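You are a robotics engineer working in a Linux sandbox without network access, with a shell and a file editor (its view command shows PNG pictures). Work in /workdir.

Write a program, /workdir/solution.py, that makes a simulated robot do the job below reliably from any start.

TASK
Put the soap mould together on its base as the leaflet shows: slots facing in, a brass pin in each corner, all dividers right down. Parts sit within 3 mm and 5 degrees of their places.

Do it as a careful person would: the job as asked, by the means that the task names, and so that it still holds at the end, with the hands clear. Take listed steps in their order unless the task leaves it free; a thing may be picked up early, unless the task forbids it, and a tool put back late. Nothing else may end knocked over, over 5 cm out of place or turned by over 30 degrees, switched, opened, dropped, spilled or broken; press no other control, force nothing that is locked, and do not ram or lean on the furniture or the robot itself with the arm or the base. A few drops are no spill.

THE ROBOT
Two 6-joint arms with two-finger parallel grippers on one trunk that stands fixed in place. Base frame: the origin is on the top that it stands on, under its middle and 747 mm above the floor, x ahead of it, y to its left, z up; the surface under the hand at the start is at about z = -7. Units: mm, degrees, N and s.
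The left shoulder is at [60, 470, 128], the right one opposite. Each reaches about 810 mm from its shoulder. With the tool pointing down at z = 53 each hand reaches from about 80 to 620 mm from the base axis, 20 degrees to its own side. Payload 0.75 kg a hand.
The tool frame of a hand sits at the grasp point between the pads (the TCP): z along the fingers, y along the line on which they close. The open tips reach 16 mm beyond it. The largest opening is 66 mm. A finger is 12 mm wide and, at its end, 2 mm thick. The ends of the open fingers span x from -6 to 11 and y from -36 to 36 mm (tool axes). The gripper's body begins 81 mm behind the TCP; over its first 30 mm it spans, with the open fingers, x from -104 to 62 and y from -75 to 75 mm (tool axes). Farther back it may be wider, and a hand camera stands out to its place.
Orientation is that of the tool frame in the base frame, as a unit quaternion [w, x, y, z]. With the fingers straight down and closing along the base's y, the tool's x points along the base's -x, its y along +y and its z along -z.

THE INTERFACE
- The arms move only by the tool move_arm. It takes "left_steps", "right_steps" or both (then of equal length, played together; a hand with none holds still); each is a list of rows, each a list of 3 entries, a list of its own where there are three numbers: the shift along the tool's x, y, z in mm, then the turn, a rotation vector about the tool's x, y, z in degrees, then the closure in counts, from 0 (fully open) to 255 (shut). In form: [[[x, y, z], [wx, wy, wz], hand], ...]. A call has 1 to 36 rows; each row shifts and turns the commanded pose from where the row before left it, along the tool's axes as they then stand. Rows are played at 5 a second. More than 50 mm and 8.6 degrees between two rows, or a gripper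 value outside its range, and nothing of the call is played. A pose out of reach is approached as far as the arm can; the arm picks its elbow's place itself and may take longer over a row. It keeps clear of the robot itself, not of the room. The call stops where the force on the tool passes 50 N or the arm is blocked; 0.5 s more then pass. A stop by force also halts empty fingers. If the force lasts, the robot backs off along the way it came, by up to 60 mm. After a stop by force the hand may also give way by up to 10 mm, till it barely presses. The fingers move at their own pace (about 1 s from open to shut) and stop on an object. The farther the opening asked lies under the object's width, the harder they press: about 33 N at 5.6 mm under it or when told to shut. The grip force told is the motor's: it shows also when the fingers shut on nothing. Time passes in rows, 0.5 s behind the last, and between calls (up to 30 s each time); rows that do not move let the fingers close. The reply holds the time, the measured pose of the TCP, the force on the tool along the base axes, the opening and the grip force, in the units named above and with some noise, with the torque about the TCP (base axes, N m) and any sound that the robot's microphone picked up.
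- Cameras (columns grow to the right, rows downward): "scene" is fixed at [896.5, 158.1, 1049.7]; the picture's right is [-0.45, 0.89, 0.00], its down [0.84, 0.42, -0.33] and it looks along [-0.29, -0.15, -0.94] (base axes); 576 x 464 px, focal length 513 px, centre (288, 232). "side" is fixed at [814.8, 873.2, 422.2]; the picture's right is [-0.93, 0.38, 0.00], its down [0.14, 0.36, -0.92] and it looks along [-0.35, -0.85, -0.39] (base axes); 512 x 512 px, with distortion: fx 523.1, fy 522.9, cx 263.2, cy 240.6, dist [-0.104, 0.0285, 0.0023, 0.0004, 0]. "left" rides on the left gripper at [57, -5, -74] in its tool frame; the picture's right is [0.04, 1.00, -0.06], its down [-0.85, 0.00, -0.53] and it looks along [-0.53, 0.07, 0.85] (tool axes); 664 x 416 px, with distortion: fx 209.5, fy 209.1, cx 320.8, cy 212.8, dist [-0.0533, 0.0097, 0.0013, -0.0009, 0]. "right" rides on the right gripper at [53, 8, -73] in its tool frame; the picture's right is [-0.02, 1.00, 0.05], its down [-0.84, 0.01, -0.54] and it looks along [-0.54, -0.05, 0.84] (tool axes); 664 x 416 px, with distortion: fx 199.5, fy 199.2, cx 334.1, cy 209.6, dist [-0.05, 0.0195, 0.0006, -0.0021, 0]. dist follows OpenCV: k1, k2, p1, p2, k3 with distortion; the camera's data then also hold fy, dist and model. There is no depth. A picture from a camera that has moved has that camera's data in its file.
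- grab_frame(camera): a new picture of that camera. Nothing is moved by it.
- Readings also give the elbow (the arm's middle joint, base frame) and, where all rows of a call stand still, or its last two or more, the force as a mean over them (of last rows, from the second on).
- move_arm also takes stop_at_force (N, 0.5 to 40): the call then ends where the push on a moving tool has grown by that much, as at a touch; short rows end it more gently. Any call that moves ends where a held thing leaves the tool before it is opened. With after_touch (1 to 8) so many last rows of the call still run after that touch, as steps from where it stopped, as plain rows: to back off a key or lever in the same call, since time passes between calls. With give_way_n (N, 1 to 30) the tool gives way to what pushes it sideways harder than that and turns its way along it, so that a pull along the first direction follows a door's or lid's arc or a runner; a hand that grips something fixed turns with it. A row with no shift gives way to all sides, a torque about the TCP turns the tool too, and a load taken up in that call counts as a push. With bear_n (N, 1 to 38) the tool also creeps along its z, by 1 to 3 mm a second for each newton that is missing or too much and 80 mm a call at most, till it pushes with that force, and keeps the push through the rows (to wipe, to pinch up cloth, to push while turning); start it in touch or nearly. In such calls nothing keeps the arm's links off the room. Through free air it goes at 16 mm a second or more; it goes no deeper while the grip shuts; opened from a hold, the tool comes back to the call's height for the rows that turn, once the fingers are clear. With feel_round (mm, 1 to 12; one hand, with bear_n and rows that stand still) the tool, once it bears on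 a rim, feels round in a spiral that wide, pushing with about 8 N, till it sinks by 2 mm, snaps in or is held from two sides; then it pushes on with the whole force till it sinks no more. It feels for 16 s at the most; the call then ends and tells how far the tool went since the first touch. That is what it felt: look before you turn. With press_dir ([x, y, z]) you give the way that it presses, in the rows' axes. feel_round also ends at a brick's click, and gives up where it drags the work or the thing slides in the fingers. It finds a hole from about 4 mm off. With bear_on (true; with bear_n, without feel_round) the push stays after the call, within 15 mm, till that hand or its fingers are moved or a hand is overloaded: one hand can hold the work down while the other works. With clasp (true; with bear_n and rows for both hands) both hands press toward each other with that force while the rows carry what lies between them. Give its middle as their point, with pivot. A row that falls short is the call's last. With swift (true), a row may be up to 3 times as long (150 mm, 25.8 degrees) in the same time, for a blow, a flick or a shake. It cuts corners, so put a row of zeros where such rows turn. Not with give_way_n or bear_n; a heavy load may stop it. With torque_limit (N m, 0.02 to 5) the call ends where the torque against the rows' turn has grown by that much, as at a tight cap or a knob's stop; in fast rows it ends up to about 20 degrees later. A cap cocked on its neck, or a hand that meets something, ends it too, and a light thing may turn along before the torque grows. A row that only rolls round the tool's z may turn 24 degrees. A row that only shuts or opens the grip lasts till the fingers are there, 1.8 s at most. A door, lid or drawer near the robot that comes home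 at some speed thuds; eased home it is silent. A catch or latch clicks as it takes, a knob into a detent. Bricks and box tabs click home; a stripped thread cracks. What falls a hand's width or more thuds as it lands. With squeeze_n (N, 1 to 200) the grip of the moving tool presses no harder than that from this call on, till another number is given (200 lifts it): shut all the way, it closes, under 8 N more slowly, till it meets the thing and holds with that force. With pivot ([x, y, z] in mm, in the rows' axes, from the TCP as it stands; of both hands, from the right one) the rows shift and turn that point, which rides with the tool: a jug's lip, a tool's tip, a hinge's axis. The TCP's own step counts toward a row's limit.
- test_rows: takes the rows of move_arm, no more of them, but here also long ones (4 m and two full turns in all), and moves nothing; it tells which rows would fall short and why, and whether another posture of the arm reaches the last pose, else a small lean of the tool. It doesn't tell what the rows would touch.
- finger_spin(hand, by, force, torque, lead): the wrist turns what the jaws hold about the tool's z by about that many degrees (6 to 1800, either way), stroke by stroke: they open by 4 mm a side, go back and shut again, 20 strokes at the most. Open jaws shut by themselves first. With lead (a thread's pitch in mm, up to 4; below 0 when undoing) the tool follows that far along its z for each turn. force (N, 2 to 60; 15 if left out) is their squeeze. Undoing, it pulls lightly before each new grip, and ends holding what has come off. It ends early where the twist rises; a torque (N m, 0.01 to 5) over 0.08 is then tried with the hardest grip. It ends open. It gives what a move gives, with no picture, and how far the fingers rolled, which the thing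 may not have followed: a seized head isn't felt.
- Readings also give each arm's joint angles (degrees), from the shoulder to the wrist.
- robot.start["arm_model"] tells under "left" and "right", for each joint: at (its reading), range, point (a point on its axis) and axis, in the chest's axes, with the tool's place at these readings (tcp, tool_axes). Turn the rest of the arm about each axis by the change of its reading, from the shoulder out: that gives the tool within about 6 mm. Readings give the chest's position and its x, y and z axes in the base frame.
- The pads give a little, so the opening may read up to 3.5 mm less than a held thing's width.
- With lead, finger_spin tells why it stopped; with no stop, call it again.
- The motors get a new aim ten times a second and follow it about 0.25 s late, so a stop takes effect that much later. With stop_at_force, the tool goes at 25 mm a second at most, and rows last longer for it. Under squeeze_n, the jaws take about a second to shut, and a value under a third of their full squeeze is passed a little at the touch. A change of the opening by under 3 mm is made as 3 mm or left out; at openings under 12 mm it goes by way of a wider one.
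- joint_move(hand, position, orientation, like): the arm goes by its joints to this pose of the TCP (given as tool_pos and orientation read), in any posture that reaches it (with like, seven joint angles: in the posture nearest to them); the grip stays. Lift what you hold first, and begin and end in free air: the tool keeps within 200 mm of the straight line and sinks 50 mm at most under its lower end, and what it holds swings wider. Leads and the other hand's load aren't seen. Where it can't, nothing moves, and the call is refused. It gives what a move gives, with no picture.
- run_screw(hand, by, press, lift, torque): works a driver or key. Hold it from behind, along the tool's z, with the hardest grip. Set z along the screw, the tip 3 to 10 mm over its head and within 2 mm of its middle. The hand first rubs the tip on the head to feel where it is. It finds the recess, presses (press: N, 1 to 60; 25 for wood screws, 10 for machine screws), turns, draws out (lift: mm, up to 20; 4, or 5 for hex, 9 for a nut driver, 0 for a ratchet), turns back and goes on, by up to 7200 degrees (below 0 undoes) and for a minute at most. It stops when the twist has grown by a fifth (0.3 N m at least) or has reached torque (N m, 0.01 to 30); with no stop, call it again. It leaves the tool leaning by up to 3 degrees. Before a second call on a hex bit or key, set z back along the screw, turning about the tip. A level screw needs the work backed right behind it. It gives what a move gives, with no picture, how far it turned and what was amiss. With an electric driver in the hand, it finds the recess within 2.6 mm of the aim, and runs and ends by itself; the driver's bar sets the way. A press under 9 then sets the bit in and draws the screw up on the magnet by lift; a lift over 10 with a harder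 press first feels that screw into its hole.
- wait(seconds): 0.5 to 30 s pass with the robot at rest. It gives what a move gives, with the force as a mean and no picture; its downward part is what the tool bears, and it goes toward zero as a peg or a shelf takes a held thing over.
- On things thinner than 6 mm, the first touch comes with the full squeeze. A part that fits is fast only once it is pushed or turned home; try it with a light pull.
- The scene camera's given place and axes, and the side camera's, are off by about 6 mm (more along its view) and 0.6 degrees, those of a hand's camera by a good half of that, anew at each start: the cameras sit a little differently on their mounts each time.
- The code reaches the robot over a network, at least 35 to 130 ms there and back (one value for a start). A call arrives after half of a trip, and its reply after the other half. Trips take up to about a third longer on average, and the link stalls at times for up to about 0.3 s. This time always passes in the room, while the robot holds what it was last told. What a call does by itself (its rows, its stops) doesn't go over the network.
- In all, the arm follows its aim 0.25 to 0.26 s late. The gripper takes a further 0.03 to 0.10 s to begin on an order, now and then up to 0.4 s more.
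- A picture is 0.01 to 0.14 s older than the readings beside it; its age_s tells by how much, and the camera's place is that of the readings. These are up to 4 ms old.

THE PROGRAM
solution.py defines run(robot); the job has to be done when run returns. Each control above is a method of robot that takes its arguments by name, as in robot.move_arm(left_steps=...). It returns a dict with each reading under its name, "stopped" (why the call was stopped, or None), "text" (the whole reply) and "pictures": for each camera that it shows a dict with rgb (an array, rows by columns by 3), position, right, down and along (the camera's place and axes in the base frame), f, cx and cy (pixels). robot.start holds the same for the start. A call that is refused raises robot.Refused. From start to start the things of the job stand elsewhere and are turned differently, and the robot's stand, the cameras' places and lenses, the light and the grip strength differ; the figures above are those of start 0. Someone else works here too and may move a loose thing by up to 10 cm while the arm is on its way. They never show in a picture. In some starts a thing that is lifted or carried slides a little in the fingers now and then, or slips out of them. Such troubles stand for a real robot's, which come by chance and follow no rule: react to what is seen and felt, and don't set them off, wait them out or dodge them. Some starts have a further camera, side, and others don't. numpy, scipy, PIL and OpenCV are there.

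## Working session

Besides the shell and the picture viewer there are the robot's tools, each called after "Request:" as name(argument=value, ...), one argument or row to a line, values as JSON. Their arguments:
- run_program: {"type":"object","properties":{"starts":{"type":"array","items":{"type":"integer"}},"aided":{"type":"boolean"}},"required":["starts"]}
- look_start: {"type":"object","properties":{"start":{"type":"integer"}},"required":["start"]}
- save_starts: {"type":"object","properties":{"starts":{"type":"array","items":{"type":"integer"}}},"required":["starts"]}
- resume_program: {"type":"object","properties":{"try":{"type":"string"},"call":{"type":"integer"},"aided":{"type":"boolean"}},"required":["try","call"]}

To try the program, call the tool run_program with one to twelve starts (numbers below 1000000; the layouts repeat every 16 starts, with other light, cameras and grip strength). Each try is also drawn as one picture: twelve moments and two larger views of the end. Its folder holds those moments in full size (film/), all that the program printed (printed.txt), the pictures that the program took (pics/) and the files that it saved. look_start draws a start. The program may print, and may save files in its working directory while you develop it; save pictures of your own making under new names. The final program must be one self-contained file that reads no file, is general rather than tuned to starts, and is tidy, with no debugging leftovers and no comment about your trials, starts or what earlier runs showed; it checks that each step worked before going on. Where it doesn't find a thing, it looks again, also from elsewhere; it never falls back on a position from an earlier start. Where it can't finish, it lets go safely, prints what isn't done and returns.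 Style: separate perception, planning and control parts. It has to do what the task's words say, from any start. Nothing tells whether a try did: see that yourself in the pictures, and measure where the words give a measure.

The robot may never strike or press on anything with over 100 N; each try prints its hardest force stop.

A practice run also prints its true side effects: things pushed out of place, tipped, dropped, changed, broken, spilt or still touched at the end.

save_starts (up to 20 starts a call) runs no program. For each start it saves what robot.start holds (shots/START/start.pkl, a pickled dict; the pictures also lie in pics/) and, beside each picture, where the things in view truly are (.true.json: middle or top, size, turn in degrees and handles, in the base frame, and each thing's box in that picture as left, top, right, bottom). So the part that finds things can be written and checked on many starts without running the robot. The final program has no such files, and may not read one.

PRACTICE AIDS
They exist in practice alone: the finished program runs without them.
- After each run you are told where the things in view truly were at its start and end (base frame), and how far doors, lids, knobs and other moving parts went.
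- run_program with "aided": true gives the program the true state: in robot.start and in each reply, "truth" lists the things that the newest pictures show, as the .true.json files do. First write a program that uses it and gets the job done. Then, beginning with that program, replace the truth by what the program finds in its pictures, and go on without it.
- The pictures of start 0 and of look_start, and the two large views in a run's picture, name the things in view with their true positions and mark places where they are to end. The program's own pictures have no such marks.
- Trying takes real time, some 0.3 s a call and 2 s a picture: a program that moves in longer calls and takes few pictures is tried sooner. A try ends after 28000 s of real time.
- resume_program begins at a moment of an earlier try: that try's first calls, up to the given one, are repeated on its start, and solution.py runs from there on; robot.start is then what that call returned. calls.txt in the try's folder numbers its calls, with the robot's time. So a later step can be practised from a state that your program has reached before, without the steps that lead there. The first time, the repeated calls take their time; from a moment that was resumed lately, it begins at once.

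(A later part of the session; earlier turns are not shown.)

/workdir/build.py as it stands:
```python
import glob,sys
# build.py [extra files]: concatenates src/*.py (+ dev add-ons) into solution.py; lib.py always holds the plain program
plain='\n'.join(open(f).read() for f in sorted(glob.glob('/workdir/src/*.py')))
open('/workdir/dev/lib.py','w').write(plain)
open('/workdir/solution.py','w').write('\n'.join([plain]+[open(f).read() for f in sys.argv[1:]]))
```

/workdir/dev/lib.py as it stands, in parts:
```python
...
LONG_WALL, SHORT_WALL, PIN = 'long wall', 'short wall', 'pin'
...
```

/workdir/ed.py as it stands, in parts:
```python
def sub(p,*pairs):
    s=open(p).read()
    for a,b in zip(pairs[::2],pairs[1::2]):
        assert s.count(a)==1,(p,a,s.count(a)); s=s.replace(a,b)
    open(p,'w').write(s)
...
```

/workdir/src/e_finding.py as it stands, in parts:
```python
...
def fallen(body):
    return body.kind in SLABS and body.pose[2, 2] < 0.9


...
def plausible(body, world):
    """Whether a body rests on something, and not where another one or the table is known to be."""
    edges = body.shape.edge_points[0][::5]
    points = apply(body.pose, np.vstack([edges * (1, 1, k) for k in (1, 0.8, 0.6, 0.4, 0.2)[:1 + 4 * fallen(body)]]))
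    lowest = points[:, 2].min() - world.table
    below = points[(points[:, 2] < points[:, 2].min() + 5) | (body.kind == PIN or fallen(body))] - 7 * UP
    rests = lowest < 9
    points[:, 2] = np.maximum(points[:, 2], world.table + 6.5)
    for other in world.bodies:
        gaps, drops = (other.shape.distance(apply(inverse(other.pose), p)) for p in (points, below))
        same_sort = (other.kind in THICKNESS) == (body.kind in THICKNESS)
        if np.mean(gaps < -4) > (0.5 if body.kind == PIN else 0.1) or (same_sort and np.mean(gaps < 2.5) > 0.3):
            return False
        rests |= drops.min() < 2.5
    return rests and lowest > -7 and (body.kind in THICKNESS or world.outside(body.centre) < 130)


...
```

```bash
cd /workdir; cat src/f_world.py src/f_world2.py
```

```text
# ======================================================================================================
# Perception: what is where
# ======================================================================================================


class Trouble(Exception):
    """Something is not as it was expected to be."""


class Body(Node):
    """A thing on the table, with what has happened to it so far."""

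    def __init__(self, kind, pose, shape):
        super().__init__(kind, pose, shape)
        self.failed_picks, self.given_up, self.alarms, self.moves, self.in_doubt = [], [], 0, 0, False

    def confirm(self, evidence, needed):
        """Raises the alarm where the thing is hardly seen. Each alarm that proves false lowers the bar."""
        if evidence < needed * 0.6 ** self.alarms:
            self.alarms += 1
            raise Trouble(f'the {self.kind} is not seen where it should be')


Misfit = namedtuple('Misfit', 'beside above turned')
TOLERANCE = Misfit(3.0, 3.0, 5.0)
USUAL_TABLE = -6.0


class Seat:
    """The place of one part on the base."""

    def __init__(self, world, kind, place):
        self.world, self.kind, self.place = world, kind, place
        self.tries = self.repairs = 0

    @property
    def local(self):
        return move(np.multiply(self.place[:3], self.world.scale)) @ turn('z', self.place[3])

    @property
    def pose(self):
        return self.world.base.pose @ self.local

    @property
    def ends(self):
        """Two points at the far ends of the part, in its frame."""
        half = SLABS[self.kind][0] if self.kind in SLABS else 0
        return np.array([(-half, 0, 20), (half, 0, 20 if half else PIN_TOP)]) * self.world.scale

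    def relative(self, body):
        """A part's pose in the seat's frame, leaving out the turns that make no difference."""
        pose = inverse(self.pose) @ body.pose
        period = 360 if self.kind in WALLS else 180 if self.kind in DIVIDERS else 0.01
        return pose @ turn('z', wrap(heading(pose), period) - heading(pose))

    def misfit(self, body):
        """How far a part's worse end is beside and above its place, and how far the part is turned."""
        pose = self.relative(body)
        offsets = apply(pose, self.ends) - self.ends
        return Misfit(length(offsets[:, :2]).max(), offsets[:, 2].max(), length(to_twist(pose)[3:]))

    @property
    def occupant(self):
        """The part that has entered this seat, whether it is right down or not."""
        for body in self.world.of_kind(self.kind):
            beside, above, turned = self.misfit(body)
            if body.parent in (None, self.world.base) and beside < 6 and above < ENTRY[self.kind] - 3 and turned < 10:
                return body
        return None

    @property
    def faulty(self):
        """Whether the part in this seat is not right in its place."""
        return self.occupant is not None and np.greater(self.misfit(self.occupant), TOLERANCE).any()

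    @property
    def guides(self):
        return [seat for seat in self.world.seats if seat.kind == GUIDE[self.kind] and seat.occupant]

    def mating_pose(self):
        """The seat's pose, shifted along with the parts that guide into it."""
        guides = self.guides
        if not guides:
            return self.pose
        ends = self.ends * (1, 1, 0) + ENTRY[self.kind] * self.world.scale * UP
        moved = []
        for end in apply(self.pose, ends):
            guide = min(guides, key=lambda seat: length(seat.pose[:3, 3] - end))
            moved.append(apply(inverse(self.pose) @ guide.occupant.pose @ inverse(guide.pose), end))
        x, y, _ = moved[1] - moved[0]
        return self.pose @ shift(*np.mean(moved, 0)[:2]) @ turn('z', np.degrees(np.arctan2(y, x)))


class World:
    """All that is known about the things on the table."""

    def __init__(self):
        self.table, self.scale, self.shapes = USUAL_TABLE, 1.0, make_shapes(1.0)
        self.bodies, self.letdowns = [], []
        self.seats = [Seat(self, kind, place) for kind, places in SEATS.items() for place in places]

    def add(self, kind, pose):
        self.bodies.append(Body(kind, pose, self.shapes[kind]))
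        return self.bodies[-1]

    def forget(self, body):
        self.bodies.remove(body)
        self.letdowns.append(body)

    def mistrust(self, body):
        """The extra evidence needed for a part in a place where one was lately given up."""
        return 0.08 * sum(old.kind == body.kind and length(old.centre - body.centre) < 8 for old in self.letdowns)

    def of_kind(self, *kinds):
        return [body for body in self.bodies if body.kind in kinds]

    @property
    def base(self):
        return self.of_kind(BASE)[0]

    @property
    def stands(self):
        return self.of_kind(BASE, WALL_BOARD, PIN_BOARD)

    @property
    def pin_board(self):
        return self.of_kind(PIN_BOARD)[0]

    @property
    def on_board(self):
        """The parts that rest on the pin board."""
        board = self.pin_board
        return [part for part in self.loose(*SEATS)
                if (np.abs(apply(inverse(board.pose), part.centre)) < board.shape.high)[:2].all()]

    @property
    def pin_stock(self):
        return apply(self.pin_board.pose, (70, 0, 0))

    @property
    def pin_holes(self):
        return self.pin_board.pose @ move(PIN_STOCK * self.scale)

    @property
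    def mould(self):
        return [self.base] + [part for seat in self.seats if (part := seat.occupant)]

    def outside(self, points):
        """How far points are beyond the stretch of the table that the robot, the base and the boards stand on."""
        known = np.vstack([apply(body.pose, body.shape.corners) for body in self.stands] + [SHOULDERS])
        planes = ConvexHull(known[:, :2]).equations
        return (points[..., :2] @ planes[:, :2].T + planes[:, 2]).max(-1)

    def precarious(self, part):
        """Whether a part is a pin that stands up outside the board's holes, where a jolt may topple it."""
        holes = self.pin_holes[:, :3, 3]
        return part.kind == PIN and part.pose[2, 2] > 0.7 and length(holes - part.pose[:3, 3]).min() > 6

    def free_seats(self, kind):
        return [seat for seat in self.seats if seat.kind == kind and not seat.occupant]

    def missing(self, kind):
        return (len(SEATS[kind]) if kind in SEATS else 1) - len(self.of_kind(kind))

    def loose(self, *kinds):
        mould = self.mould
        return [body for body in self.of_kind(*kinds) if body not in mould]

    def resize(self, scale):
        self.scale, self.shapes = scale, make_shapes(scale)
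        for body in self.bodies:
            body.shape = self.shapes[body.kind]

ARM_SPREAD = np.array([1.8, 1.8, 1.8, 0.4, 0.4, 0.4])
GRIP_SPREAD = np.array([1.5, 0.4, 1.5, 1.0, 2.5, 0.7])
WRENCHED = np.array([1.0, 1.5, 1.0, 6.0, 0.5, 8.0])
PLAY = np.array([0.6, 0.4, 0.15, 0.7, 0.08, 0.2])
SLIP_SPREAD = np.array([4.0, 0.4, 4.0, 1.0, 5.0, 0.7])
SHOVES = np.array([(x, y, 0, 0, 0, 0) for x in range(-80, 81, 40) for y in range(-80, 81, 40)])


def on_table(body, shift_spread, turn_spread, tilt_spread=0.01):
    """The freedom of a thing that rests on something level."""
    rise_spread = 0.01 + 0.4 * tilt_spread
    return Freedom(body, (shift_spread, shift_spread, rise_spread, tilt_spread, tilt_spread, turn_spread),
                   move(body.centre))


def at_rest(part, spread):
    return leaning(part, spread) or on_table(part, spread, spread * (2 if part.kind == PIN else 0.7), spread / 2)


def in_grip(arm, factor=1.0):
    """The freedom of a held part. A divider that is held by its edges may also tip between the fingers."""
    tipping = 8 * np.eye(6)[3] * (arm.load.kind in DIVIDERS and arm.grasp.widths > EDGEWISE)
    return Freedom(arm.load, GRIP_SPREAD * factor + tipping, arm.tool.pose @ move(PAD))


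def slips(part, lengthwise):
    """Twists by which a held part may have turned between the pads, or lie farther along them than was thought."""
    turned = np.outer([0, 10, -10, 20, -20, 32, -32, 45, -45, 60, -60, 78, -78], [0, 0, 0, 0, 1, 0])
    slid = np.outer([14, -14, 28, -28, 45, -45], np.r_[part.local[:3, 0], 0, 0, 0])
    return np.vstack([turned, slid]) if lengthwise and part.kind != PIN else turned


def in_place(seat):
    """The play that a part has about its seat."""
    part = seat.occupant
    freedom = Freedom(part, PLAY, part.pose)
    twist = to_twist(seat.relative(part))
    freedom.restart(part.local @ inverse(seat.relative(part)))
    freedom.set(twist.clip(-2 * PLAY, 2 * PLAY))
    return freedom


def in_seat(part):
    """The freedom of a part deep in its seat. Of a pin or divider mainly the top shows, but it is kept upright."""
    if part.kind in WALLS:
        return Freedom(part, (1, 0.7, 1.5, 1, 1.5, 0.7))
    top, axis = move(apply(part.pose, 0.9 * part.shape.high * UP)), part.pose[:3, 2 if part.kind == PIN else 1]
    part.pose = top @ align(axis, UP if part.kind == PIN else unit(axis * (1, 1, 0))) @ inverse(top) @ part.pose
    spread = (1, 1, 1.5, 0.1, 0.1, 0.1) if part.kind == PIN else (1, 0.7, 1.5, 0.15, 1.5, 0.7)
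    return Freedom(part, spread, top @ frame(part.pose[:3, :3]))


Sighting = namedtuple('Sighting', 'subject anchors outlines')


class Eyes:
    """Takes pictures and brings the world's model into line with them."""

    def __init__(self, robot, world, arms):
        self.robot, self.world, self.arms = robot, world, arms
        self.overhead = Node('camera', camera_pose(robot.start['pictures']['scene']))

    def forget(self):
        """Drops all that has been made out so far."""
        self.world.table, self.world.bodies = USUAL_TABLE, []
        self.overhead.pose = camera_pose(self.robot.start['pictures']['scene'])
        for arm in self.arms:
            arm.calibrate(np.zeros(6), arm.given_mount)

    def picture(self, camera):
        return self.robot.grab_frame(camera=camera)['pictures'][camera]

    def scene(self):
        return View(self.picture('scene'), self.overhead)

    def of(self, arm):
        return HandView(self.picture(arm.side), arm)

    def outlines(self, views, wanted):
        return [Outline(view, self.world.bodies + [arm.tool for arm in self.arms if arm is not view.arm], wanted, 3)
                for view in views]

    def watch(self, arms, anchors, subject, others=(), arrived=False):
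        """Places the hands by the anchors and fits the freedoms; gives the evidence for subject and anchors."""
        def fit():
            for widths in ((2.5, 1.8), (1.2, 0.9, 0.7)):
                drawn = self.outlines(views, anchors + [body])
                refine(drawn, [subject, *roots, *others], widths)
            return drawn

        body, believed, views = subject.node, subject.node.local, [self.of(arm) for arm in arms]
        roots = [Freedom(arm.root, ARM_SPREAD * (1 if arrived else 0.4), arm.tool.pose) for arm in arms]
        if arrived:
            for outline, root in zip(self.outlines(views, anchors), roots):
                search([outline], root, 16)
                refine([outline], [root], (2, 1.5))
        search(self.outlines(views, [body]), subject, 20)
        outlines = fit()
        held = body.parent in [arm.tool for arm in self.arms]
        convincing = 0.42 + 0.25 * body.in_doubt if len(arms) > 1 else 0.42 * (body.kind != PIN)
        if held and evidence(outlines, body) < convincing:
            slip = Freedom(body, SLIP_SPREAD, body.parent.pose @ move(PAD))
            jumps = slips(body, arrived and len(arms) > 1)
            relocate(lambda: self.outlines(views, [body]), slip, jumps, 0.65 - 0.1 * len(arms))
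            subject.restart(body.local)
            outlines = fit()
        if held and len(arms) == 1 and evidence(outlines, body) < 0.2:
            body.local = believed
        anchored = [o.support()[np.isin(o.owner, [o.bodies.index(body) for body in anchors])] for o in outlines]
        return Sighting(evidence(outlines, body), np.concatenate(anchored + [[0]]).mean(), outlines)

    def register(self, view):
        """Places one picture's camera by the known things in it."""
        camera = Freedom(view.camera, ARM_SPREAD)
        refine([Outline(view, self.world.bodies, self.world.stands + self.world.of_kind(*SLABS))], [camera],
               (3, 2, 1.5, 1))

    def find_leaflet(self, view):
        merit, pose = leaflet_pose(Scan(view, [arm.tool for arm in self.arms if arm is not view.arm]), self.world.table)
        if merit > 0.6:
            self.world.bodies = [body for body in self.world.bodies if body.kind != LEAFLET]
            self.world.add(LEAFLET, pose)

    def find_stands(self, view):
        """Looks for the leaflet, the base and the boards in one picture; tells whether all are known now."""
        world = self.world
        if not world.of_kind(LEAFLET):
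            self.find_leaflet(view)
        if not world.of_kind(BASE):
            world.resize(rough_scale([view], world.table))
        for kind in filter(world.missing, (BASE, PIN_BOARD, WALL_BOARD)):
            find_stand(kind, view, world)
        return all(map(world.of_kind, THICKNESS))

    def clarity(self, scene):
        """How well a picture bears out the base and each of the boards."""
        return np.array([evidence(self.outlines([scene], [stand]), stand) for stand in self.world.stands])

    def follow_stands(self, scene):
        """Finds the base and the boards anew; gives those that have been moved."""
        moved = []
        for stand in self.world.stands:
            before, group = stand.centre, [body for body in self.world.bodies if body.follows(stand)]
            draw = partial(self.outlines, [scene], group)
            if evidence(draw(), stand) < 0.7:
                relocate(draw, on_table(stand, 18, 5), SHOVES)
            if length(stand.centre - before) > 5:
                stand.alarms = 0
                moved.append(stand)
        return moved

    def inspect(self, views, part, freedom=None):
        """Fits a part to new pictures and gives the evidence for it, which is full if none is near enough to tell."""
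        rest = [body for body in self.world.bodies if body is not part]
        close = [view for view in best_views(views, rest, part, 5) if length(view.eye - part.centre) < 450]
        return examine(views, rest, part, freedom) if close else 1.0

    def review(self, views):
        """Checks the known parts against new pictures, forgets those that are gone and looks for what is missing."""
        seated = self.world.mould[1:]
        unfastened = seated if all(part.kind in WALLS for part in seated) else []
        for part in self.world.of_kind(*SEATS):
            if part.parent is None:
                gone = self.inspect(views, part) < 0.3
            else:
                gone = part in unfastened and self.inspect(views, part, in_seat(part)) < 0.26
            if gone:
                self.world.forget(part)
        self.find_missing(views)
        for part in self.world.mould[1:]:
            part.ride_on(self.world.base)

    def find_missing(self, views):
        for thorough, kinds in itertools.product((False, True), (WALLS, DIVIDERS)):
            find(kinds, views, self.world, thorough)
        find([PIN], views, self.world)
```

```bash
cd /workdir; cat src/a_geometry.py src/b_models.py
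```

```text
"""Assembles the soap mould: long walls, short walls, corner pins, long divider, cross dividers.

The file has five parts: geometry and part models, perception, planning, control and the job itself.
Lengths are in mm and angles in degrees.
"""
import copy
import itertools
from collections import Counter, namedtuple
from contextlib import suppress
from dataclasses import dataclass, replace
from functools import cache, cached_property, partial

import cv2
import numpy as np
from scipy.optimize import least_squares
from scipy.spatial import ConvexHull
from scipy.spatial.transform import Rotation

# ======================================================================================================
# Geometry
# ======================================================================================================

UP = np.array([0.0, 0.0, 1.0])


def unit(v):
    v = np.asarray(v, float)
    return v / (np.linalg.norm(v, axis=-1, keepdims=True) + 1e-12)


def frame(rotation, origin=(0, 0, 0)):
    """A pose as a 4 x 4 matrix. Like most helpers here, it also takes whole arrays of them."""
    pose = np.zeros(np.broadcast_shapes(np.shape(rotation)[:-2], np.shape(origin)[:-1]) + (4, 4))
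    pose[..., :3, :3], pose[..., :3, 3], pose[..., 3, 3] = rotation, origin, 1
    return pose


def move(vector):
    return frame(np.eye(3), vector)


def shift(x=0.0, y=0.0, z=0.0):
    return move(np.stack(np.broadcast_arrays(x, y, z), -1))


def turn(axis, degrees):
    """A rotation about the x, y or z axis."""
    i, j = {'x': (1, 2), 'y': (2, 0), 'z': (0, 1)}[axis]
    c, s = np.cos(np.radians(degrees)), np.sin(np.radians(degrees))
    pose = np.tile(np.eye(4), c.shape + (1, 1))
    pose[..., i, i], pose[..., i, j], pose[..., j, i], pose[..., j, j] = c, -s, s, c
    return pose


def inverse(pose):
    return np.linalg.inv(pose)


def apply(pose, points):
    points = np.asarray(points, float)
    origin = pose[..., :3, 3] if points.ndim == 1 else pose[..., None, :3, 3]
    return points @ np.swapaxes(pose[..., :3, :3], -1, -2) + origin


def from_twist(twist):
    twist = np.array(twist, float)
    return frame(Rotation.from_rotvec(twist[..., 3:], degrees=True).as_matrix(), twist[..., :3])


def to_twist(pose):
    return np.concatenate([pose[..., :3, 3], Rotation.from_matrix(pose[..., :3, :3]).as_rotvec(degrees=True)], -1)


def between(start, end, shares):
    """Poses on the straight way from one pose to another."""
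    return start @ from_twist(np.multiply.outer(shares, to_twist(inverse(start) @ end)))


def combinations(*values):
    """One flat array for each list of values, together running through all their combinations."""
    return [a.ravel() for a in np.meshgrid(*values, indexing='ij')]


def in_batches(function, items, size):
    """A function's results for many items, worked out in portions to spare the memory."""
    return np.concatenate([function(batch) for batch in np.array_split(items, max(1, -(-len(items) // size)))])


def length(v):
    return np.linalg.norm(v, axis=-1)


def angle_between(a, b):
    return np.degrees(np.arccos(np.clip(np.sum(unit(a) * unit(b), axis=-1), -1, 1)))


def wrap(degrees, period=360.0):
    return (degrees + period / 2) % period - period / 2


def heading(pose):
    return np.degrees(np.arctan2(pose[..., 1, 0], pose[..., 0, 0]))


def align(a, b):
    """The smallest rotation that takes direction a to direction b."""
    return from_twist(np.r_[0, 0, 0, unit(np.cross(a, b)) * angle_between(a, b)])


WOOD, WHITE, BLUE, RED, BRASS, HOLE, BLACK, PAPER, TABLE = range(9)


class Solid:
    """A convex body between two outlines with equally many corners."""

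    def __init__(self, lower, upper, material):
        lower, upper = np.asarray(lower, float), np.asarray(upper, float)
        n = len(lower)
        self.material = material
        self.corners = np.vstack([lower, upper])
        faces = [[i, (i + 1) % n, (i + 1) % n + n, i + n] for i in range(n)]
        faces += [list(range(n)), list(range(n, 2 * n))]
        middle = self.corners.mean(0)
        planes = []
        for face in faces:
            p = self.corners[face] - self.corners[face].mean(0)
            normal = unit(np.cross(p, np.roll(p, -1, 0)).sum(0))
            normal *= np.sign(normal @ (self.corners[face[0]] - middle))
            planes.append(np.r_[normal, normal @ self.corners[face[0]]])
        self.planes = np.array(planes)
        links = [link for i in range(n) for link in (
            (i, (i + 1) % n, i, n), (i + n, (i + 1) % n + n, i, n + 1), (i, i + n, i, (i - 1) % n))]
        self.edges = np.array([[self.corners[a], self.corners[b], self.planes[f, :3], self.planes[g, :3]]
                               for a, b, f, g in links])


def prism(outline, axis, low, high, material):
    """An outline drawn out along an axis; its coordinates are the two other axes, in order."""
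    k = 'xyz'.index(axis)
    outline = np.asarray(outline, float)
    return Solid(np.insert(outline, k, low, 1), np.insert(outline, k, high, 1), material)


def box(x, y, z, material):
    return prism([(x[0], y[0]), (x[1], y[0]), (x[1], y[1]), (x[0], y[1])], 'z', z[0], z[1], material)


def cone(x, y, z, radii, material, sides=16):
    a = np.arange(sides) * 2 * np.pi / sides
    rings = [np.c_[x + r * np.cos(a), y + r * np.sin(a), np.full(sides, h)] for r, h in zip(radii, z)]
    return Solid(rings[0], rings[1], material)


class Shape:
    """A union of convex solids."""

    def __init__(self, solids, scale=1.0):
        self.solids = [s.corners * scale for s in solids]
        self.planes = np.vstack([s.planes for s in solids]) * [1, 1, 1, scale]
        counts = [len(s.planes) for s in solids]
        self.first = np.cumsum([0] + counts[:-1])
        self.owner = np.repeat(np.arange(len(solids)), counts)
        self.materials = np.array([s.material for s in solids])
        self.edges = np.vstack([s.edges for s in solids]) * np.array([scale, scale, 1, 1])[:, None]
        self.corners = np.vstack(self.solids)
        self.low, self.high = self.corners.min(0), self.corners.max(0)
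        self.centre = (self.low + self.high) / 2

    def seen_from(self, eye):
        return self

    @cached_property
    def edge_points(self):
        """Points on the real edges (no seams), with their tangents and the normals on both sides."""
        start, end, first, second = self.edges.transpose(1, 0, 2)
        counts = np.ceil(np.linalg.norm(end - start, axis=1) / 1.5).astype(int)
        edge = np.repeat(np.arange(len(counts)), counts)
        tangents = (end - start)[edge] / counts[edge, None]
        points = start[edge] + tangents * (np.concatenate([np.arange(n) for n in counts]) + 0.5)[:, None]
        first, second = first[edge], second[edge]
        cosine = (first * second).sum(1, keepdims=True)
        beside = [points + 0.02 * a - 0.04 * unit(b - cosine * a) for a, b in ((first, second), (second, first))]
        a, b, beyond = (self.distance(p) < 0 for p in beside + [points + 0.02 * (first + second)])
        real = ~(a | b) | ((a ^ b) & beyond)
        return points[real], tangents[real], first[real], second[real]

    def cast(self, origin, rays):
        """Which rays hit the shape, and their depth, material and face normal there."""
        with np.errstate(divide='ignore', invalid='ignore'):
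            a, b = (self.low - origin) / rays, (self.high - origin) / rays
            leave = np.maximum(a, b).min(1)
            near = np.flatnonzero((np.minimum(a, b).max(1) <= leave) & (leave > 0))
            if not len(near):
                return near, np.zeros(0), near, np.zeros((0, 3))
            slope = self.planes[:, :3] @ rays[near].T
            t = (self.planes[:, 3] - self.planes[:, :3] @ origin)[:, None] / slope
        entering = np.where(slope < 0, t, -np.inf)
        enter = np.maximum.reduceat(entering, self.first)
        leave = np.minimum.reduceat(np.where(slope >= 0, t, np.inf), self.first)
        enter[~((enter < leave) & (enter > 0))] = np.inf
        solid, depth = enter.argmin(0), enter.min(0)
        face = np.where(self.owner[:, None] == solid, entering, -np.inf).argmax(0)
        hit = np.isfinite(depth)
        return near[hit], depth[hit], self.materials[solid[hit]], self.planes[face[hit], :3]

    def distance(self, points):
        """A lower bound on each point's distance from the shape; negative inside."""
        gaps = self.planes[:, :3] @ points.T - self.planes[:, 3:]
        return np.maximum.reduceat(gaps, self.first).min(0)


# ======================================================================================================
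# Models: the mould's parts at their nominal size, the hand and the arm
# ======================================================================================================

BASE, WALL_BOARD, PIN_BOARD, LEAFLET = 'base', 'wall board', 'pin board', 'leaflet'
LONG_WALL, SHORT_WALL, PIN = 'long wall', 'short wall', 'pin'
LONG_DIVIDER, CROSS_DIVIDER = 'long divider', 'cross divider'
WALLS, DIVIDERS = (LONG_WALL, SHORT_WALL), (LONG_DIVIDER, CROSS_DIVIDER)

# A part's frame lies under its middle, x along it and z up; a wall's slots face +y.
# The frames of the base and the boards lie on the face that the walls stand on.
THICKNESS = {BASE: 32.7, WALL_BOARD: 12.0, PIN_BOARD: 12.0, LEAFLET: 0.0}
SLOTS = 45.2 * np.array([-1.5, -0.5, 0.5, 1.5])
WALL_TOP, LUG_TOP, LINER_TOP = 46.0, 22.5, 5.0
PIN_NECK, PIN_TOP, HEAD_RADIUS = 57.3, 71.0, 9.1
HEAD_MIDDLE = (PIN_NECK + PIN_TOP) / 2
LEAFLET_SLOPE = 63.0
PIN_STOCK = np.array([(95, y, 0.5) for y in (-75, -25, 25, 75)])
CLIPS = (-100, -55, -10, 35), (-47, 47)

# Half the length, half the thickness and the height of each flat part's top face.
SLABS = {LONG_WALL: (112.7, 8, WALL_TOP), SHORT_WALL: (82, 8, WALL_TOP),
         LONG_DIVIDER: (116.2, 2, 40.7), CROSS_DIVIDER: (69.4, 2, 40.5)}

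# The places of the parts on the base, as x, y, z and heading, in the leaflet's order.
SEATS = {
    LONG_WALL: [(0, -74, 0.5, 0), (0, 74, 0.5, 180)],
    SHORT_WALL: [(121, 0, 0.8, 90), (-121, 0, 0.8, -90)],
    PIN: [(x, y, WALL_TOP + 1.7 - PIN_NECK, 0) for x in (-121, 121) for y in (-74, 74)],
    LONG_DIVIDER: [(0, 0, LINER_TOP + 0.5, 0)],
    CROSS_DIVIDER: [(x, 0, LINER_TOP + 1, 90) for x in SLOTS],
}

# How far over its place a part first meets what guides it, and the kind of part that this guide is.
ENTRY = {LONG_WALL: 7.3, SHORT_WALL: LUG_TOP, PIN: 55.0, LONG_DIVIDER: 41.0, CROSS_DIVIDER: 40.5}
GUIDE = {LONG_WALL: None, SHORT_WALL: LONG_WALL, PIN: SHORT_WALL, LONG_DIVIDER: SHORT_WALL, CROSS_DIVIDER: LONG_WALL}


def hole(x, y, z):
    return cone(x, y, (z - 1, z + 0.05), (3.7, 3.7), HOLE, 12)


def comb(half, slots, y, z, mouth, material):
    """The teeth that remain between upright slots with flared mouths."""
    teeth = []
    for a, b in itertools.pairwise([None, *slots, None]):
        left = [(-half, z[1]), (-half, z[0])] if a is None else [
            (a + 4.5, z[1]), (a + 2.6, z[1] - mouth), (a + 2.6, z[0])]
        right = [(half, z[0]), (half, z[1])] if b is None else [
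            (b - 2.6, z[0]), (b - 2.6, z[1] - mouth), (b - 4.5, z[1])]
        teeth.append(prism(left + right, 'y', *y, material))
    return teeth


def wall_solids(body, end, slots, lug):
    solids = [box((-body, body), (-8, 4), (0, WALL_TOP), WOOD)] + comb(body, slots, (4, 8), (0, WALL_TOP), 6, WOOD)
    for k in (1, -1):
        solids += [box((k * body, k * end), (-8, 8), lug, WOOD), hole(k * (end - 8), 0, lug[1])]
    return solids


def base_solids():
    solids = [box((-150, 150), (-100, 100), (2 - THICKNESS[BASE], 0), RED),
              box((-112.5, 112.5), (-65.5, 65.5), (-1, LINER_TOP), WHITE)]
    for k in (1, -1):
        for axis, foot, half in (('x', 83, 141), ('y', 130, 86)):
            rim = [(k * foot, 0), (k * (foot + 11), 0), (k * (foot + 11), 7.3), (k * (foot + 3), 7.3)]
            solids.append(prism(rim, axis, -half, half, RED))
    return solids + [hole(x, y, 0) for x, y, _, _ in SEATS[PIN]]


def leaflet_solids():
    """An A3 sheet that leans back from its foot edge, which runs along x."""
    depth, height = 297 * np.cos(np.radians(LEAFLET_SLOPE)), 297 * np.sin(np.radians(LEAFLET_SLOPE))
    return [prism([(a * depth, a * height), (a * depth + 3, a * height), (b * depth + 3, b * height),
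                   (b * depth, b * height)], 'x', -210, 210, PAPER)
            for a, b in itertools.pairwise(np.linspace(0, 1, 15))]


class PinShape(Shape):
    """A pin. Seen from above, only its cap shows, as its sides then mirror what is behind them."""

    def __init__(self, scale):
        rings = [(0, 1.2), (4, 2.8), (PIN_NECK, 2.8), (PIN_NECK, HEAD_RADIUS), (69.4, HEAD_RADIUS), (PIN_TOP, 7.5)]
        solids = [cone(0, 0, (a, b), (r, s), BRASS) for (a, r), (b, s) in itertools.pairwise(rings) if b > a]
        super().__init__(solids, scale)
        self.cap = Shape(solids[-1:], scale)

    def seen_from(self, eye):
        return self.cap if angle_between(eye - self.cap.centre, UP) < 39 else self


def make_shapes(scale):
    tab = [(-20, 40.5), (20, 40.5), (20, 54.5), (16, 58.5), (-16, 58.5), (-20, 54.5)]
    solids = {
        BASE: base_solids(),
        WALL_BOARD: [box((-135, 135), (-115, 115), (-10.5, 0), BLUE)],
        PIN_BOARD: [box((-125, 125), (-95, 95), (-10.5, 0), BLUE), box((82, 108), (-90, 90), (0, 28.5), BLUE)]
        + [hole(x, y, 28.5) for x, y, _ in PIN_STOCK]
        + [box((x + 3 * k, x + 8 * k), (y - 6, y + 6), (0, 14), BLUE)
           for x, y, k in itertools.product(*CLIPS, (1, -1))],
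        LONG_WALL: wall_solids(112.7, 129, SLOTS, (0, LUG_TOP)),
        SHORT_WALL: wall_solids(65.6, 82, [0], (LUG_TOP + 1, WALL_TOP)),
        LONG_DIVIDER: [box((-116.2, 116.2), (-2, 2), (0, 19.5), WHITE)]
        + comb(116.2, SLOTS, (-2, 2), (19.5, 40.7), 4.3, WHITE),
        CROSS_DIVIDER: [box((k * 2.9, k * 69.4), (-2, 2), (0, 20), WHITE) for k in (1, -1)]
        + [box((-69.4, 69.4), (-2, 2), (20, 40.5), WHITE), prism(tab, 'y', -2, 2, WHITE)],
    }
    shapes = {kind: Shape(pieces, scale) for kind, pieces in solids.items()}
    return {LEAFLET: Shape(leaflet_solids()), PIN: PinShape(scale), **shapes}


FULL_OPENING, EDGEWISE = 66.0, 30.0
FINGERTIP = 14.5
PAD = np.array([3.4, 0.0, 8.5])
POINTING_DOWN = turn('y', 180)

# Balls (x, y, z, radius) that together cover a hand.
SHOULDERS = np.array([(60, 470, 0.2), (60, -470, 0.2)])
HAND_BALLS = np.array([(3.4, 0, 9, 7), (2, 0, -3, 11), (1, 0, -20, 17), (0, 0, -42, 30), (0, 0, -68, 36),
                       (0, 52, -93, 28), (0, -52, -93, 28), (0, 0, -105, 42), (54, 0, -84, 25), (-55, 0, -115, 34),
                       (-92, 0, -112, 28), (0, 0, -145, 44), (0, 0, -195, 44)])


def finger_solids(width, sections):
    """Both fingers, from cross-sections: z, the span in x and the span in y beyond the pad."""
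    def ring(side, z, x, y):
        return [(x[i], side * (width / 2 + y[j]), z) for i, j in ((0, 0), (1, 0), (1, 1), (0, 1))]
    return [Solid(ring(side, *a), ring(side, *b), BLACK) for side in (1, -1) for a, b in itertools.pairwise(sections)]


@cache
def fingertip_shape(width):
    """The straight-edged ends of the fingers."""
    return Shape(finger_solids(width, [(FINGERTIP, (-1.5, 8.3), (-0.5, 0.7)), (-40, (-19.6, 19.6), (4, 23.5))]))


def whole_fingers(width):
    return finger_solids(width, [(FINGERTIP, (-1.5, 8.3), (0, 1.5)), (-22, (-14, 16), (2, 16.5)),
                                 (-36, (-25, 26), (2, 23)), (-50, (-25, 26), (2, 27)), (-81, (-18, 18), (0, 32))])


def palm_solids():
    """The rail, the camera, the bracket across from it and the wrist."""
    rail = [(-20, -75), (20, -75), (33, -40), (33, 40), (20, 75), (-20, 75), (-33, 40), (-33, -40)]
    return [prism(rail, 'z', -106, -81, BLACK),
            prism([(30, -81), (44, -66), (66, -66), (74, -86), (60, -102), (30, -106)], 'y', -20, 20, BLACK),
            prism([(-30, -88), (-104, -93), (-116, -118), (-70, -148), (-30, -140)], 'y', -23, 23, BLACK),
            cone(0, 0, (-225, -100), (42, 42), BLACK, 8)]


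@cache
def hand_shape(width):
    return Shape(whole_fingers(width) + palm_solids())


def skin(solids, spacing):
    """Points spread over the faces of convex solids."""
    points = []
    for solid in solids:
        lower, upper = np.split(solid.corners, 2)
        hubs = [np.broadcast_to(ring.mean(0), ring.shape) for ring in (lower, upper)]
        for a, b in itertools.pairwise([hubs[0], lower, upper, hubs[1]]):
            for ring in np.linspace(a, b, int(2 * length(b - a).max() / spacing) + 2):
                points += [np.linspace(p, q, int(2 * length(q - p) / spacing) + 2)
                           for p, q in zip(ring, np.roll(ring, 1, 0))]
    points = np.vstack([solid.corners for solid in solids] + points)
    return points[np.unique(np.floor(points / spacing), axis=0, return_index=True)[1]]


class Linkage:
    """The kinematics of one arm."""

    UPPER_ARM, FOREARM, HAND, CRANK = 305.9, 300.0, 199.7, 11.3

    def __init__(self, shoulder):
        self.shoulder = np.asarray(shoulder, float)

    def frames(self, joints):
        """The frames behind the six joints; the last is the tool's."""
        q = np.moveaxis(joints, -1, 0)
        links = [move(self.shoulder) @ turn('z', q[0]), turn('y', q[1] + self.CRANK),
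                 shift(z=self.UPPER_ARM) @ turn('y', q[2] - self.CRANK), shift(z=self.FOREARM) @ turn('z', q[3]),
                 turn('y', q[4]), turn('z', q[5]) @ shift(z=self.HAND)]
        return list(itertools.accumulate(links, np.matmul))

    def tool(self, joints):
        return self.frames(joints)[-1]

    def jacobian(self, joints):
        """The tool's shift and turn for one degree of each joint."""
        frames = np.array(self.frames(joints))
        axes = frames[np.arange(6), :3, [2, 1, 1, 2, 1, 2]]
        return np.hstack([np.radians(np.cross(axes, frames[-1, :3, 3] - frames[:, :3, 3])), axes]).T

    def wrist(self, tool):
        """Where the wrist is, seen from the shoulder."""
        return tool[..., :3, 3] - self.HAND * tool[..., :3, 2] - self.shoulder

    def joints(self, tool):
        """The joint angles for a tool pose; out of reach, the arm comes out straight."""
        x, y, z = np.moveaxis(self.wrist(tool), -1, 0)
        a, b = self.UPPER_ARM, self.FOREARM
        swing = np.arctan2(y, x)
        bend = np.arccos(np.clip((x * x + y * y + z * z - a * a - b * b) / (2 * a * b), -1, 1))
        lean = np.arctan2(np.hypot(x, y), z) - np.arctan2(b * np.sin(bend), a + b * np.cos(bend))
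        cs, ss, cp, sp = (f(angle)[..., None] for angle in (swing, lean + bend) for f in (np.cos, np.sin))
        outward = cs * tool[..., 0, :3] + ss * tool[..., 1, :3]
        across = cs * tool[..., 1, :3] - ss * tool[..., 0, :3]
        under, along = cp * outward - sp * tool[..., 2, :3], sp * outward + cp * tool[..., 2, :3]
        angles = [swing, lean, bend, np.arctan2(across[..., 2], under[..., 2]),
                  np.arccos(np.clip(along[..., 2], -1, 1)), np.arctan2(along[..., 1], -along[..., 0])]
        return np.degrees(np.stack(angles, -1)) + [0, -self.CRANK, self.CRANK, 0, 0, 0]
```

```bash
cd /workdir; cat ed.py; cat dev/t_fd.py; cat dev/t_self.py; cat dev/t_unr.py; cat dev/sum.sh; cat dev/show.sh
```

```text
def sub(p,*pairs):
    s=open(p).read()
    for a,b in zip(pairs[::2],pairs[1::2]):
        assert s.count(a)==1,(p,a,s.count(a)); s=s.replace(a,b)
    open(p,'w').write(s)
def span(p,a,b,new):
    """replace from the start of a up to (not including) b; b=None: to the end"""
    s=open(p).read(); assert s.count(a)==1,(p,a,s.count(a)); i=s.index(a); j=len(s) if b is None else s.index(b,i+1)
    open(p,'w').write(s[:i]+new+s[j:])
# python t_fd.py RUN:N ... : find_missing on saved views; prints what is added
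from t_fall import *
import time
for a in sys.argv[1:]:
    r,n=a.split(':'); run='/workdir/runs/'+r
    job=restore(f'{run}/before{n}.pkl'); views=load_views(f'{run}/views{n}.pkl'); w=job.world; old=list(w.bodies); t=time.time()
    miss=[k for k in SEATS if w.missing(k)]
    job.eyes.find_missing(views)
    print(a,miss,'->',[(b.kind,b.centre.round().tolist(),round(angle_between(b.pose[:3,2],UP)),round(examine(views,[x for x in w.bodies if x is not b],b,doubt=45),2)) for b in w.bodies if b not in old],'%.0fs'%(time.time()-t))
from snap import *
import re
L=Linkage((0,0,128))
def room(q):
    fr=L.frames(q); pts=apply(fr[5],np.vstack(hand_points(30))); e=fr[2][:3,3]; s=fr[0][:3,3]
    t=np.clip((pts-s)@unit(e-s),0,length(e-s)*0.6); up=length(pts-s-t[:,None]*unit(e-s)).min()
    low=pts[pts[:,2]<150]; return up, (length(low[:,:2]).min() if len(low) else 999), length(fr[3][:2,3])
rows=[]
for run in sorted(glob.glob('/workdir/runs/02[5-9]_start*')):
    if not os.path.exists(run+'/joints.pkl'): continue
    bad={int(l.split()[0]) for l in open(run+'/log.txt') if 'would meet' in l}; fs={int(l.split()[0])-1 for l in open(run+'/log.txt') if 'passed its limit' in l}
    for side,c,l,n,ld,r0,w0,d0,t,way,cmd,rd in pickle.load(open(run+'/joints.pkl','rb')):
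        if t[2]>128 or c in bad or c in fs: rows.append((run[-11:],c,'FORCE' if c in fs else 'meet' if c in bad else '',n,t,np.array(room(t)),np.abs(t-rd).max()))
seen=set()
for r in rows:
    if r[2] and (r[0],r[1]//12,r[2]) not in seen: seen.add((r[0],r[1]//12,r[2])); print(*r[:-1],'%.1f'%r[-1])
ok=[r for r in rows if not r[2]]; print('tightest fine ones'); seen=set()
for r in sorted(ok,key=lambda r:r[5][0]):
    if (r[0],r[1]//20) not in seen and len(seen)<10: seen.add((r[0],r[1]//20)); print(*r[:-1],'%.1f'%r[-1])
from t_fall import *
import time,resource
def sh(g): return f'pad{apply(g.poses,PAD)} z{g.poses[:3,2]} w{g.widths:.0f}'
for r,n in (('028_start66',722),('028_start69',698),('028_start91',752),('028_start91',-779)):
    run=f'/workdir/runs/{r}'
    if n>0: job=restore(f'{run}/job{n}.pkl')
    else: job=restore(f'{run}/before{-n}.pkl'); job.eyes.find_missing(load_views(f'{run}/views{-n}.pkl'))
    w=job.world; t=time.time(); T=Transfers(CROSS_DIVIDER,w,job.arms); t1=time.time()
    part=[b for b in w.loose(CROSS_DIVIDER) if b.pose[2,2]<0.9][0]
    p=T.best_pick([part],w.free_seats(CROSS_DIVIDER)); t2=time.time()
    print(r,n,len(T.grasps.poses),'cost %.1f'%p.cost,p.arm.side,sh(p.grasp),'world z',(part.pose@p.turn@p.grasp.poses)[:3,2])
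    q=nudge_plan(part,w,T); print('  nudge',q and (q[0].side,q[2][:3,2],q[3]),'times %.1f %.1f %.1f'%(t1-t,t2-t1,time.time()-t2),resource.getrusage(0).ru_maxrss//1024)
for d in runs/$1_start*; do echo "== $d H=$(grep -c HAND_OVER $d/log.txt)"; grep -E 'TROUBLE|!!|REPAIR|PUSH_DOWN|failed|PUT_DOWN|SCRAPE|INSERT|Traceback' $d/log.txt | awk '/INSERT/{last=$0; next} {if(last){print last; last=""}; print}' | cut -c1-130; grep END $d/log.txt | cut -c1-260; done
grep -v ' \. aim' /workdir/runs/$1/log.txt | awk -v a=$2 -v b=$3 '($1+0>=a && $1+0<=b)' | sed -e 's/known:.*\(pb([^)]*)\).*lw([^)]*)/known: \1/' | cut -c1-${4:-190}; echo
```

```bash
cd /workdir; cat dev/z_trace.py; cat dev/snap.py
```

```text
import sys as _sys; _sys.path.insert(0,'/workdir/dev')
exec(open('/workdir/dev/trace_body.py').read())
# load snapshots offline: from snap import *; job,arms,anchors,subject,a,k,calls=restore(path)
import sys,pickle,glob,json,os; sys.path.insert(0,'/workdir/dev')
import lib; from lib import *
np.set_printoptions(precision=1,suppress=True,linewidth=250,floatmode='fixed')
sys._classes=vars(lib)
class U(pickle.Unpickler):
    def persistent_load(s,i): return None
def restore(name):
    o=U(open(name,'rb')).load(); job=o[0] if isinstance(o,tuple) else o; job.world.resize(job.world.scale)
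    for a in job.arms: a.tool.shape=hand_shape(round(a.width)); a.__dict__.setdefault('tries',0)
    for b in job.world.bodies: b.__dict__.setdefault('in_doubt',False)
    job.world.__dict__.setdefault('letdowns',[])
    return o
_idx={}
def picture(run,call,cam=None):
    """the picture that call number `call` (1-based) took"""
    if run not in _idx:
        grabs=[int(l.split()[0]) for l in open(run+'/calls.txt') if 'grab_frame' in l]
        fs=sorted([f for f in glob.glob(run+'/pics/*.png') if not os.path.basename(f).startswith('000_')],key=lambda f:int(os.path.basename(f).split('_')[0]))
        _idx[run]=dict(zip(grabs[len(grabs)-len(fs):],fs))
    f=_idx[run][call]; d=json.load(open(f[:-4]+'.json')); d['rgb']=cv2.imread(f)[...,::-1].copy(); assert cam is None or cam in f,(f,cam); return d
def replay(run,n):
    job,arms,anchors,subject,a,k,calls=o=restore(f'{run}/s{n:03d}.pkl'); q=iter(range(calls+1,calls+9))
    job.eyes.picture=lambda cam:picture(run,next(q),cam)
    return o
def draw(o,sc=2):
    v=o.view; im=cv2.resize(v.rgb[...,::-1].astype(np.uint8),None,fx=sc,fy=sc,interpolation=cv2.INTER_CUBIC)
    if len(o):
        sp=o.support(); px,_=o.update()
        for p,s in zip(px,sp): cv2.circle(im,tuple(((p+.5)*sc*16-8).astype(int).tolist()),16,(0,255,0) if s>.5 else (255,0,255),-1,cv2.LINE_AA,4)
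    return im
def around(im,c,r,sc): 
    im=cv2.copyMakeBorder(im,r*sc,r*sc,r*sc,r*sc,0); x,y=np.clip((np.asarray(c)*sc).astype(int),0,np.array(im.shape[1::-1])-2*r*sc); return im[y:y+2*r*sc,x:x+2*r*sc].copy()
def sheet(ims,cols,out='/workdir/v/a.png'):
    ims=list(ims)
    while len(ims)%cols: ims.append(ims[0]*0)
    cv2.imwrite(out,np.vstack([np.hstack(ims[i:i+cols]) for i in range(0,len(ims),cols)]))
def looks(pattern,runs='016'):
    """(run, n) of the looks that follow log lines matching the pattern"""
    import re
    for run in sorted(glob.glob(f'/workdir/runs/{runs}_start*')):
        on=False
        for l in open(run+'/log.txt'):
            m=re.search(r' o(\d\d\d) ev',l)
            if m and on: yield run,int(m[1])
            elif not m and '. aim' not in l: on=bool(re.search(pattern,l))
def pic(f): d=json.load(open(f[:-4]+'.json')); d['rgb']=cv2.imread(f)[...,::-1].copy(); return d
def jobs(run): return sorted(glob.glob(f'{run}/job*.pkl'),key=lambda p:int(p.split('job')[-1][:-4]))
def scenes(run): return sorted([f for f in glob.glob(run+'/pics/*scene.png') if '/000_' not in f],key=lambda f:int(os.path.basename(f).split('_')[0]))
```

```bash
cd /workdir; export OMP_NUM_THREADS=1 OPENBLAS_NUM_THREADS=1; python - <<'E'
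from ed import *
sub('src/e_finding.py',
"""        if np.mean(gaps < -4) > (0.5 if body.kind == PIN else 0.1) or (same_sort and np.mean(gaps < 2.5) > 0.3):
            return False
""",
"""        overlap = 2.5 if same_sort else -2 if fallen(body) else -np.inf
        if np.mean(gaps < -4) > (0.5 if body.kind == PIN else 0.1) or np.mean(gaps < overlap) > 0.3:
            return False
""")
E
python build.py; cd dev; (python t_fd.py 029_start28:153 029_start31:143 028_start91:779 028_start91:689 & python t_fd.py 028_start91:794 028_start69:698 028_start69:120 028_start66:722; wait)
```

```text
029_start28:153 ['cross divider'] -> [('cross divider', [552.0, 139.0, 30.0], 89, np.float64(0.84))] 14s
029_start31:143 ['pin'] -> [('pin', [565.0, 325.0, -3.0], 84, np.float64(0.59))] 3s
028_start91:779 ['cross divider'] -> [('cross divider', [552.0, 232.0, 29.0], 89, np.float64(0.61))] 14s
028_start91:689 ['cross divider'] -> [('cross divider', [527.0, 235.0, 28.0], 63, np.float64(0.66))] 17s
028_start91:794 ['cross divider'] -> [('cross divider', [552.0, 231.0, 29.0], 89, np.float64(0.63))] 27s
028_start69:698 ['cross divider'] -> [('cross divider', [511.0, 311.0, 26.0], 61, np.float64(0.58))] 16s
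028_start69:120 ['long wall'] -> [('long wall', [469.0, -313.0, 24.0], 90, np.float64(0.68))] 17s
028_start66:722 ['cross divider'] -> [('cross divider', [351.0, 58.0, 2.0], 91, np.float64(0.89))] 20s
```

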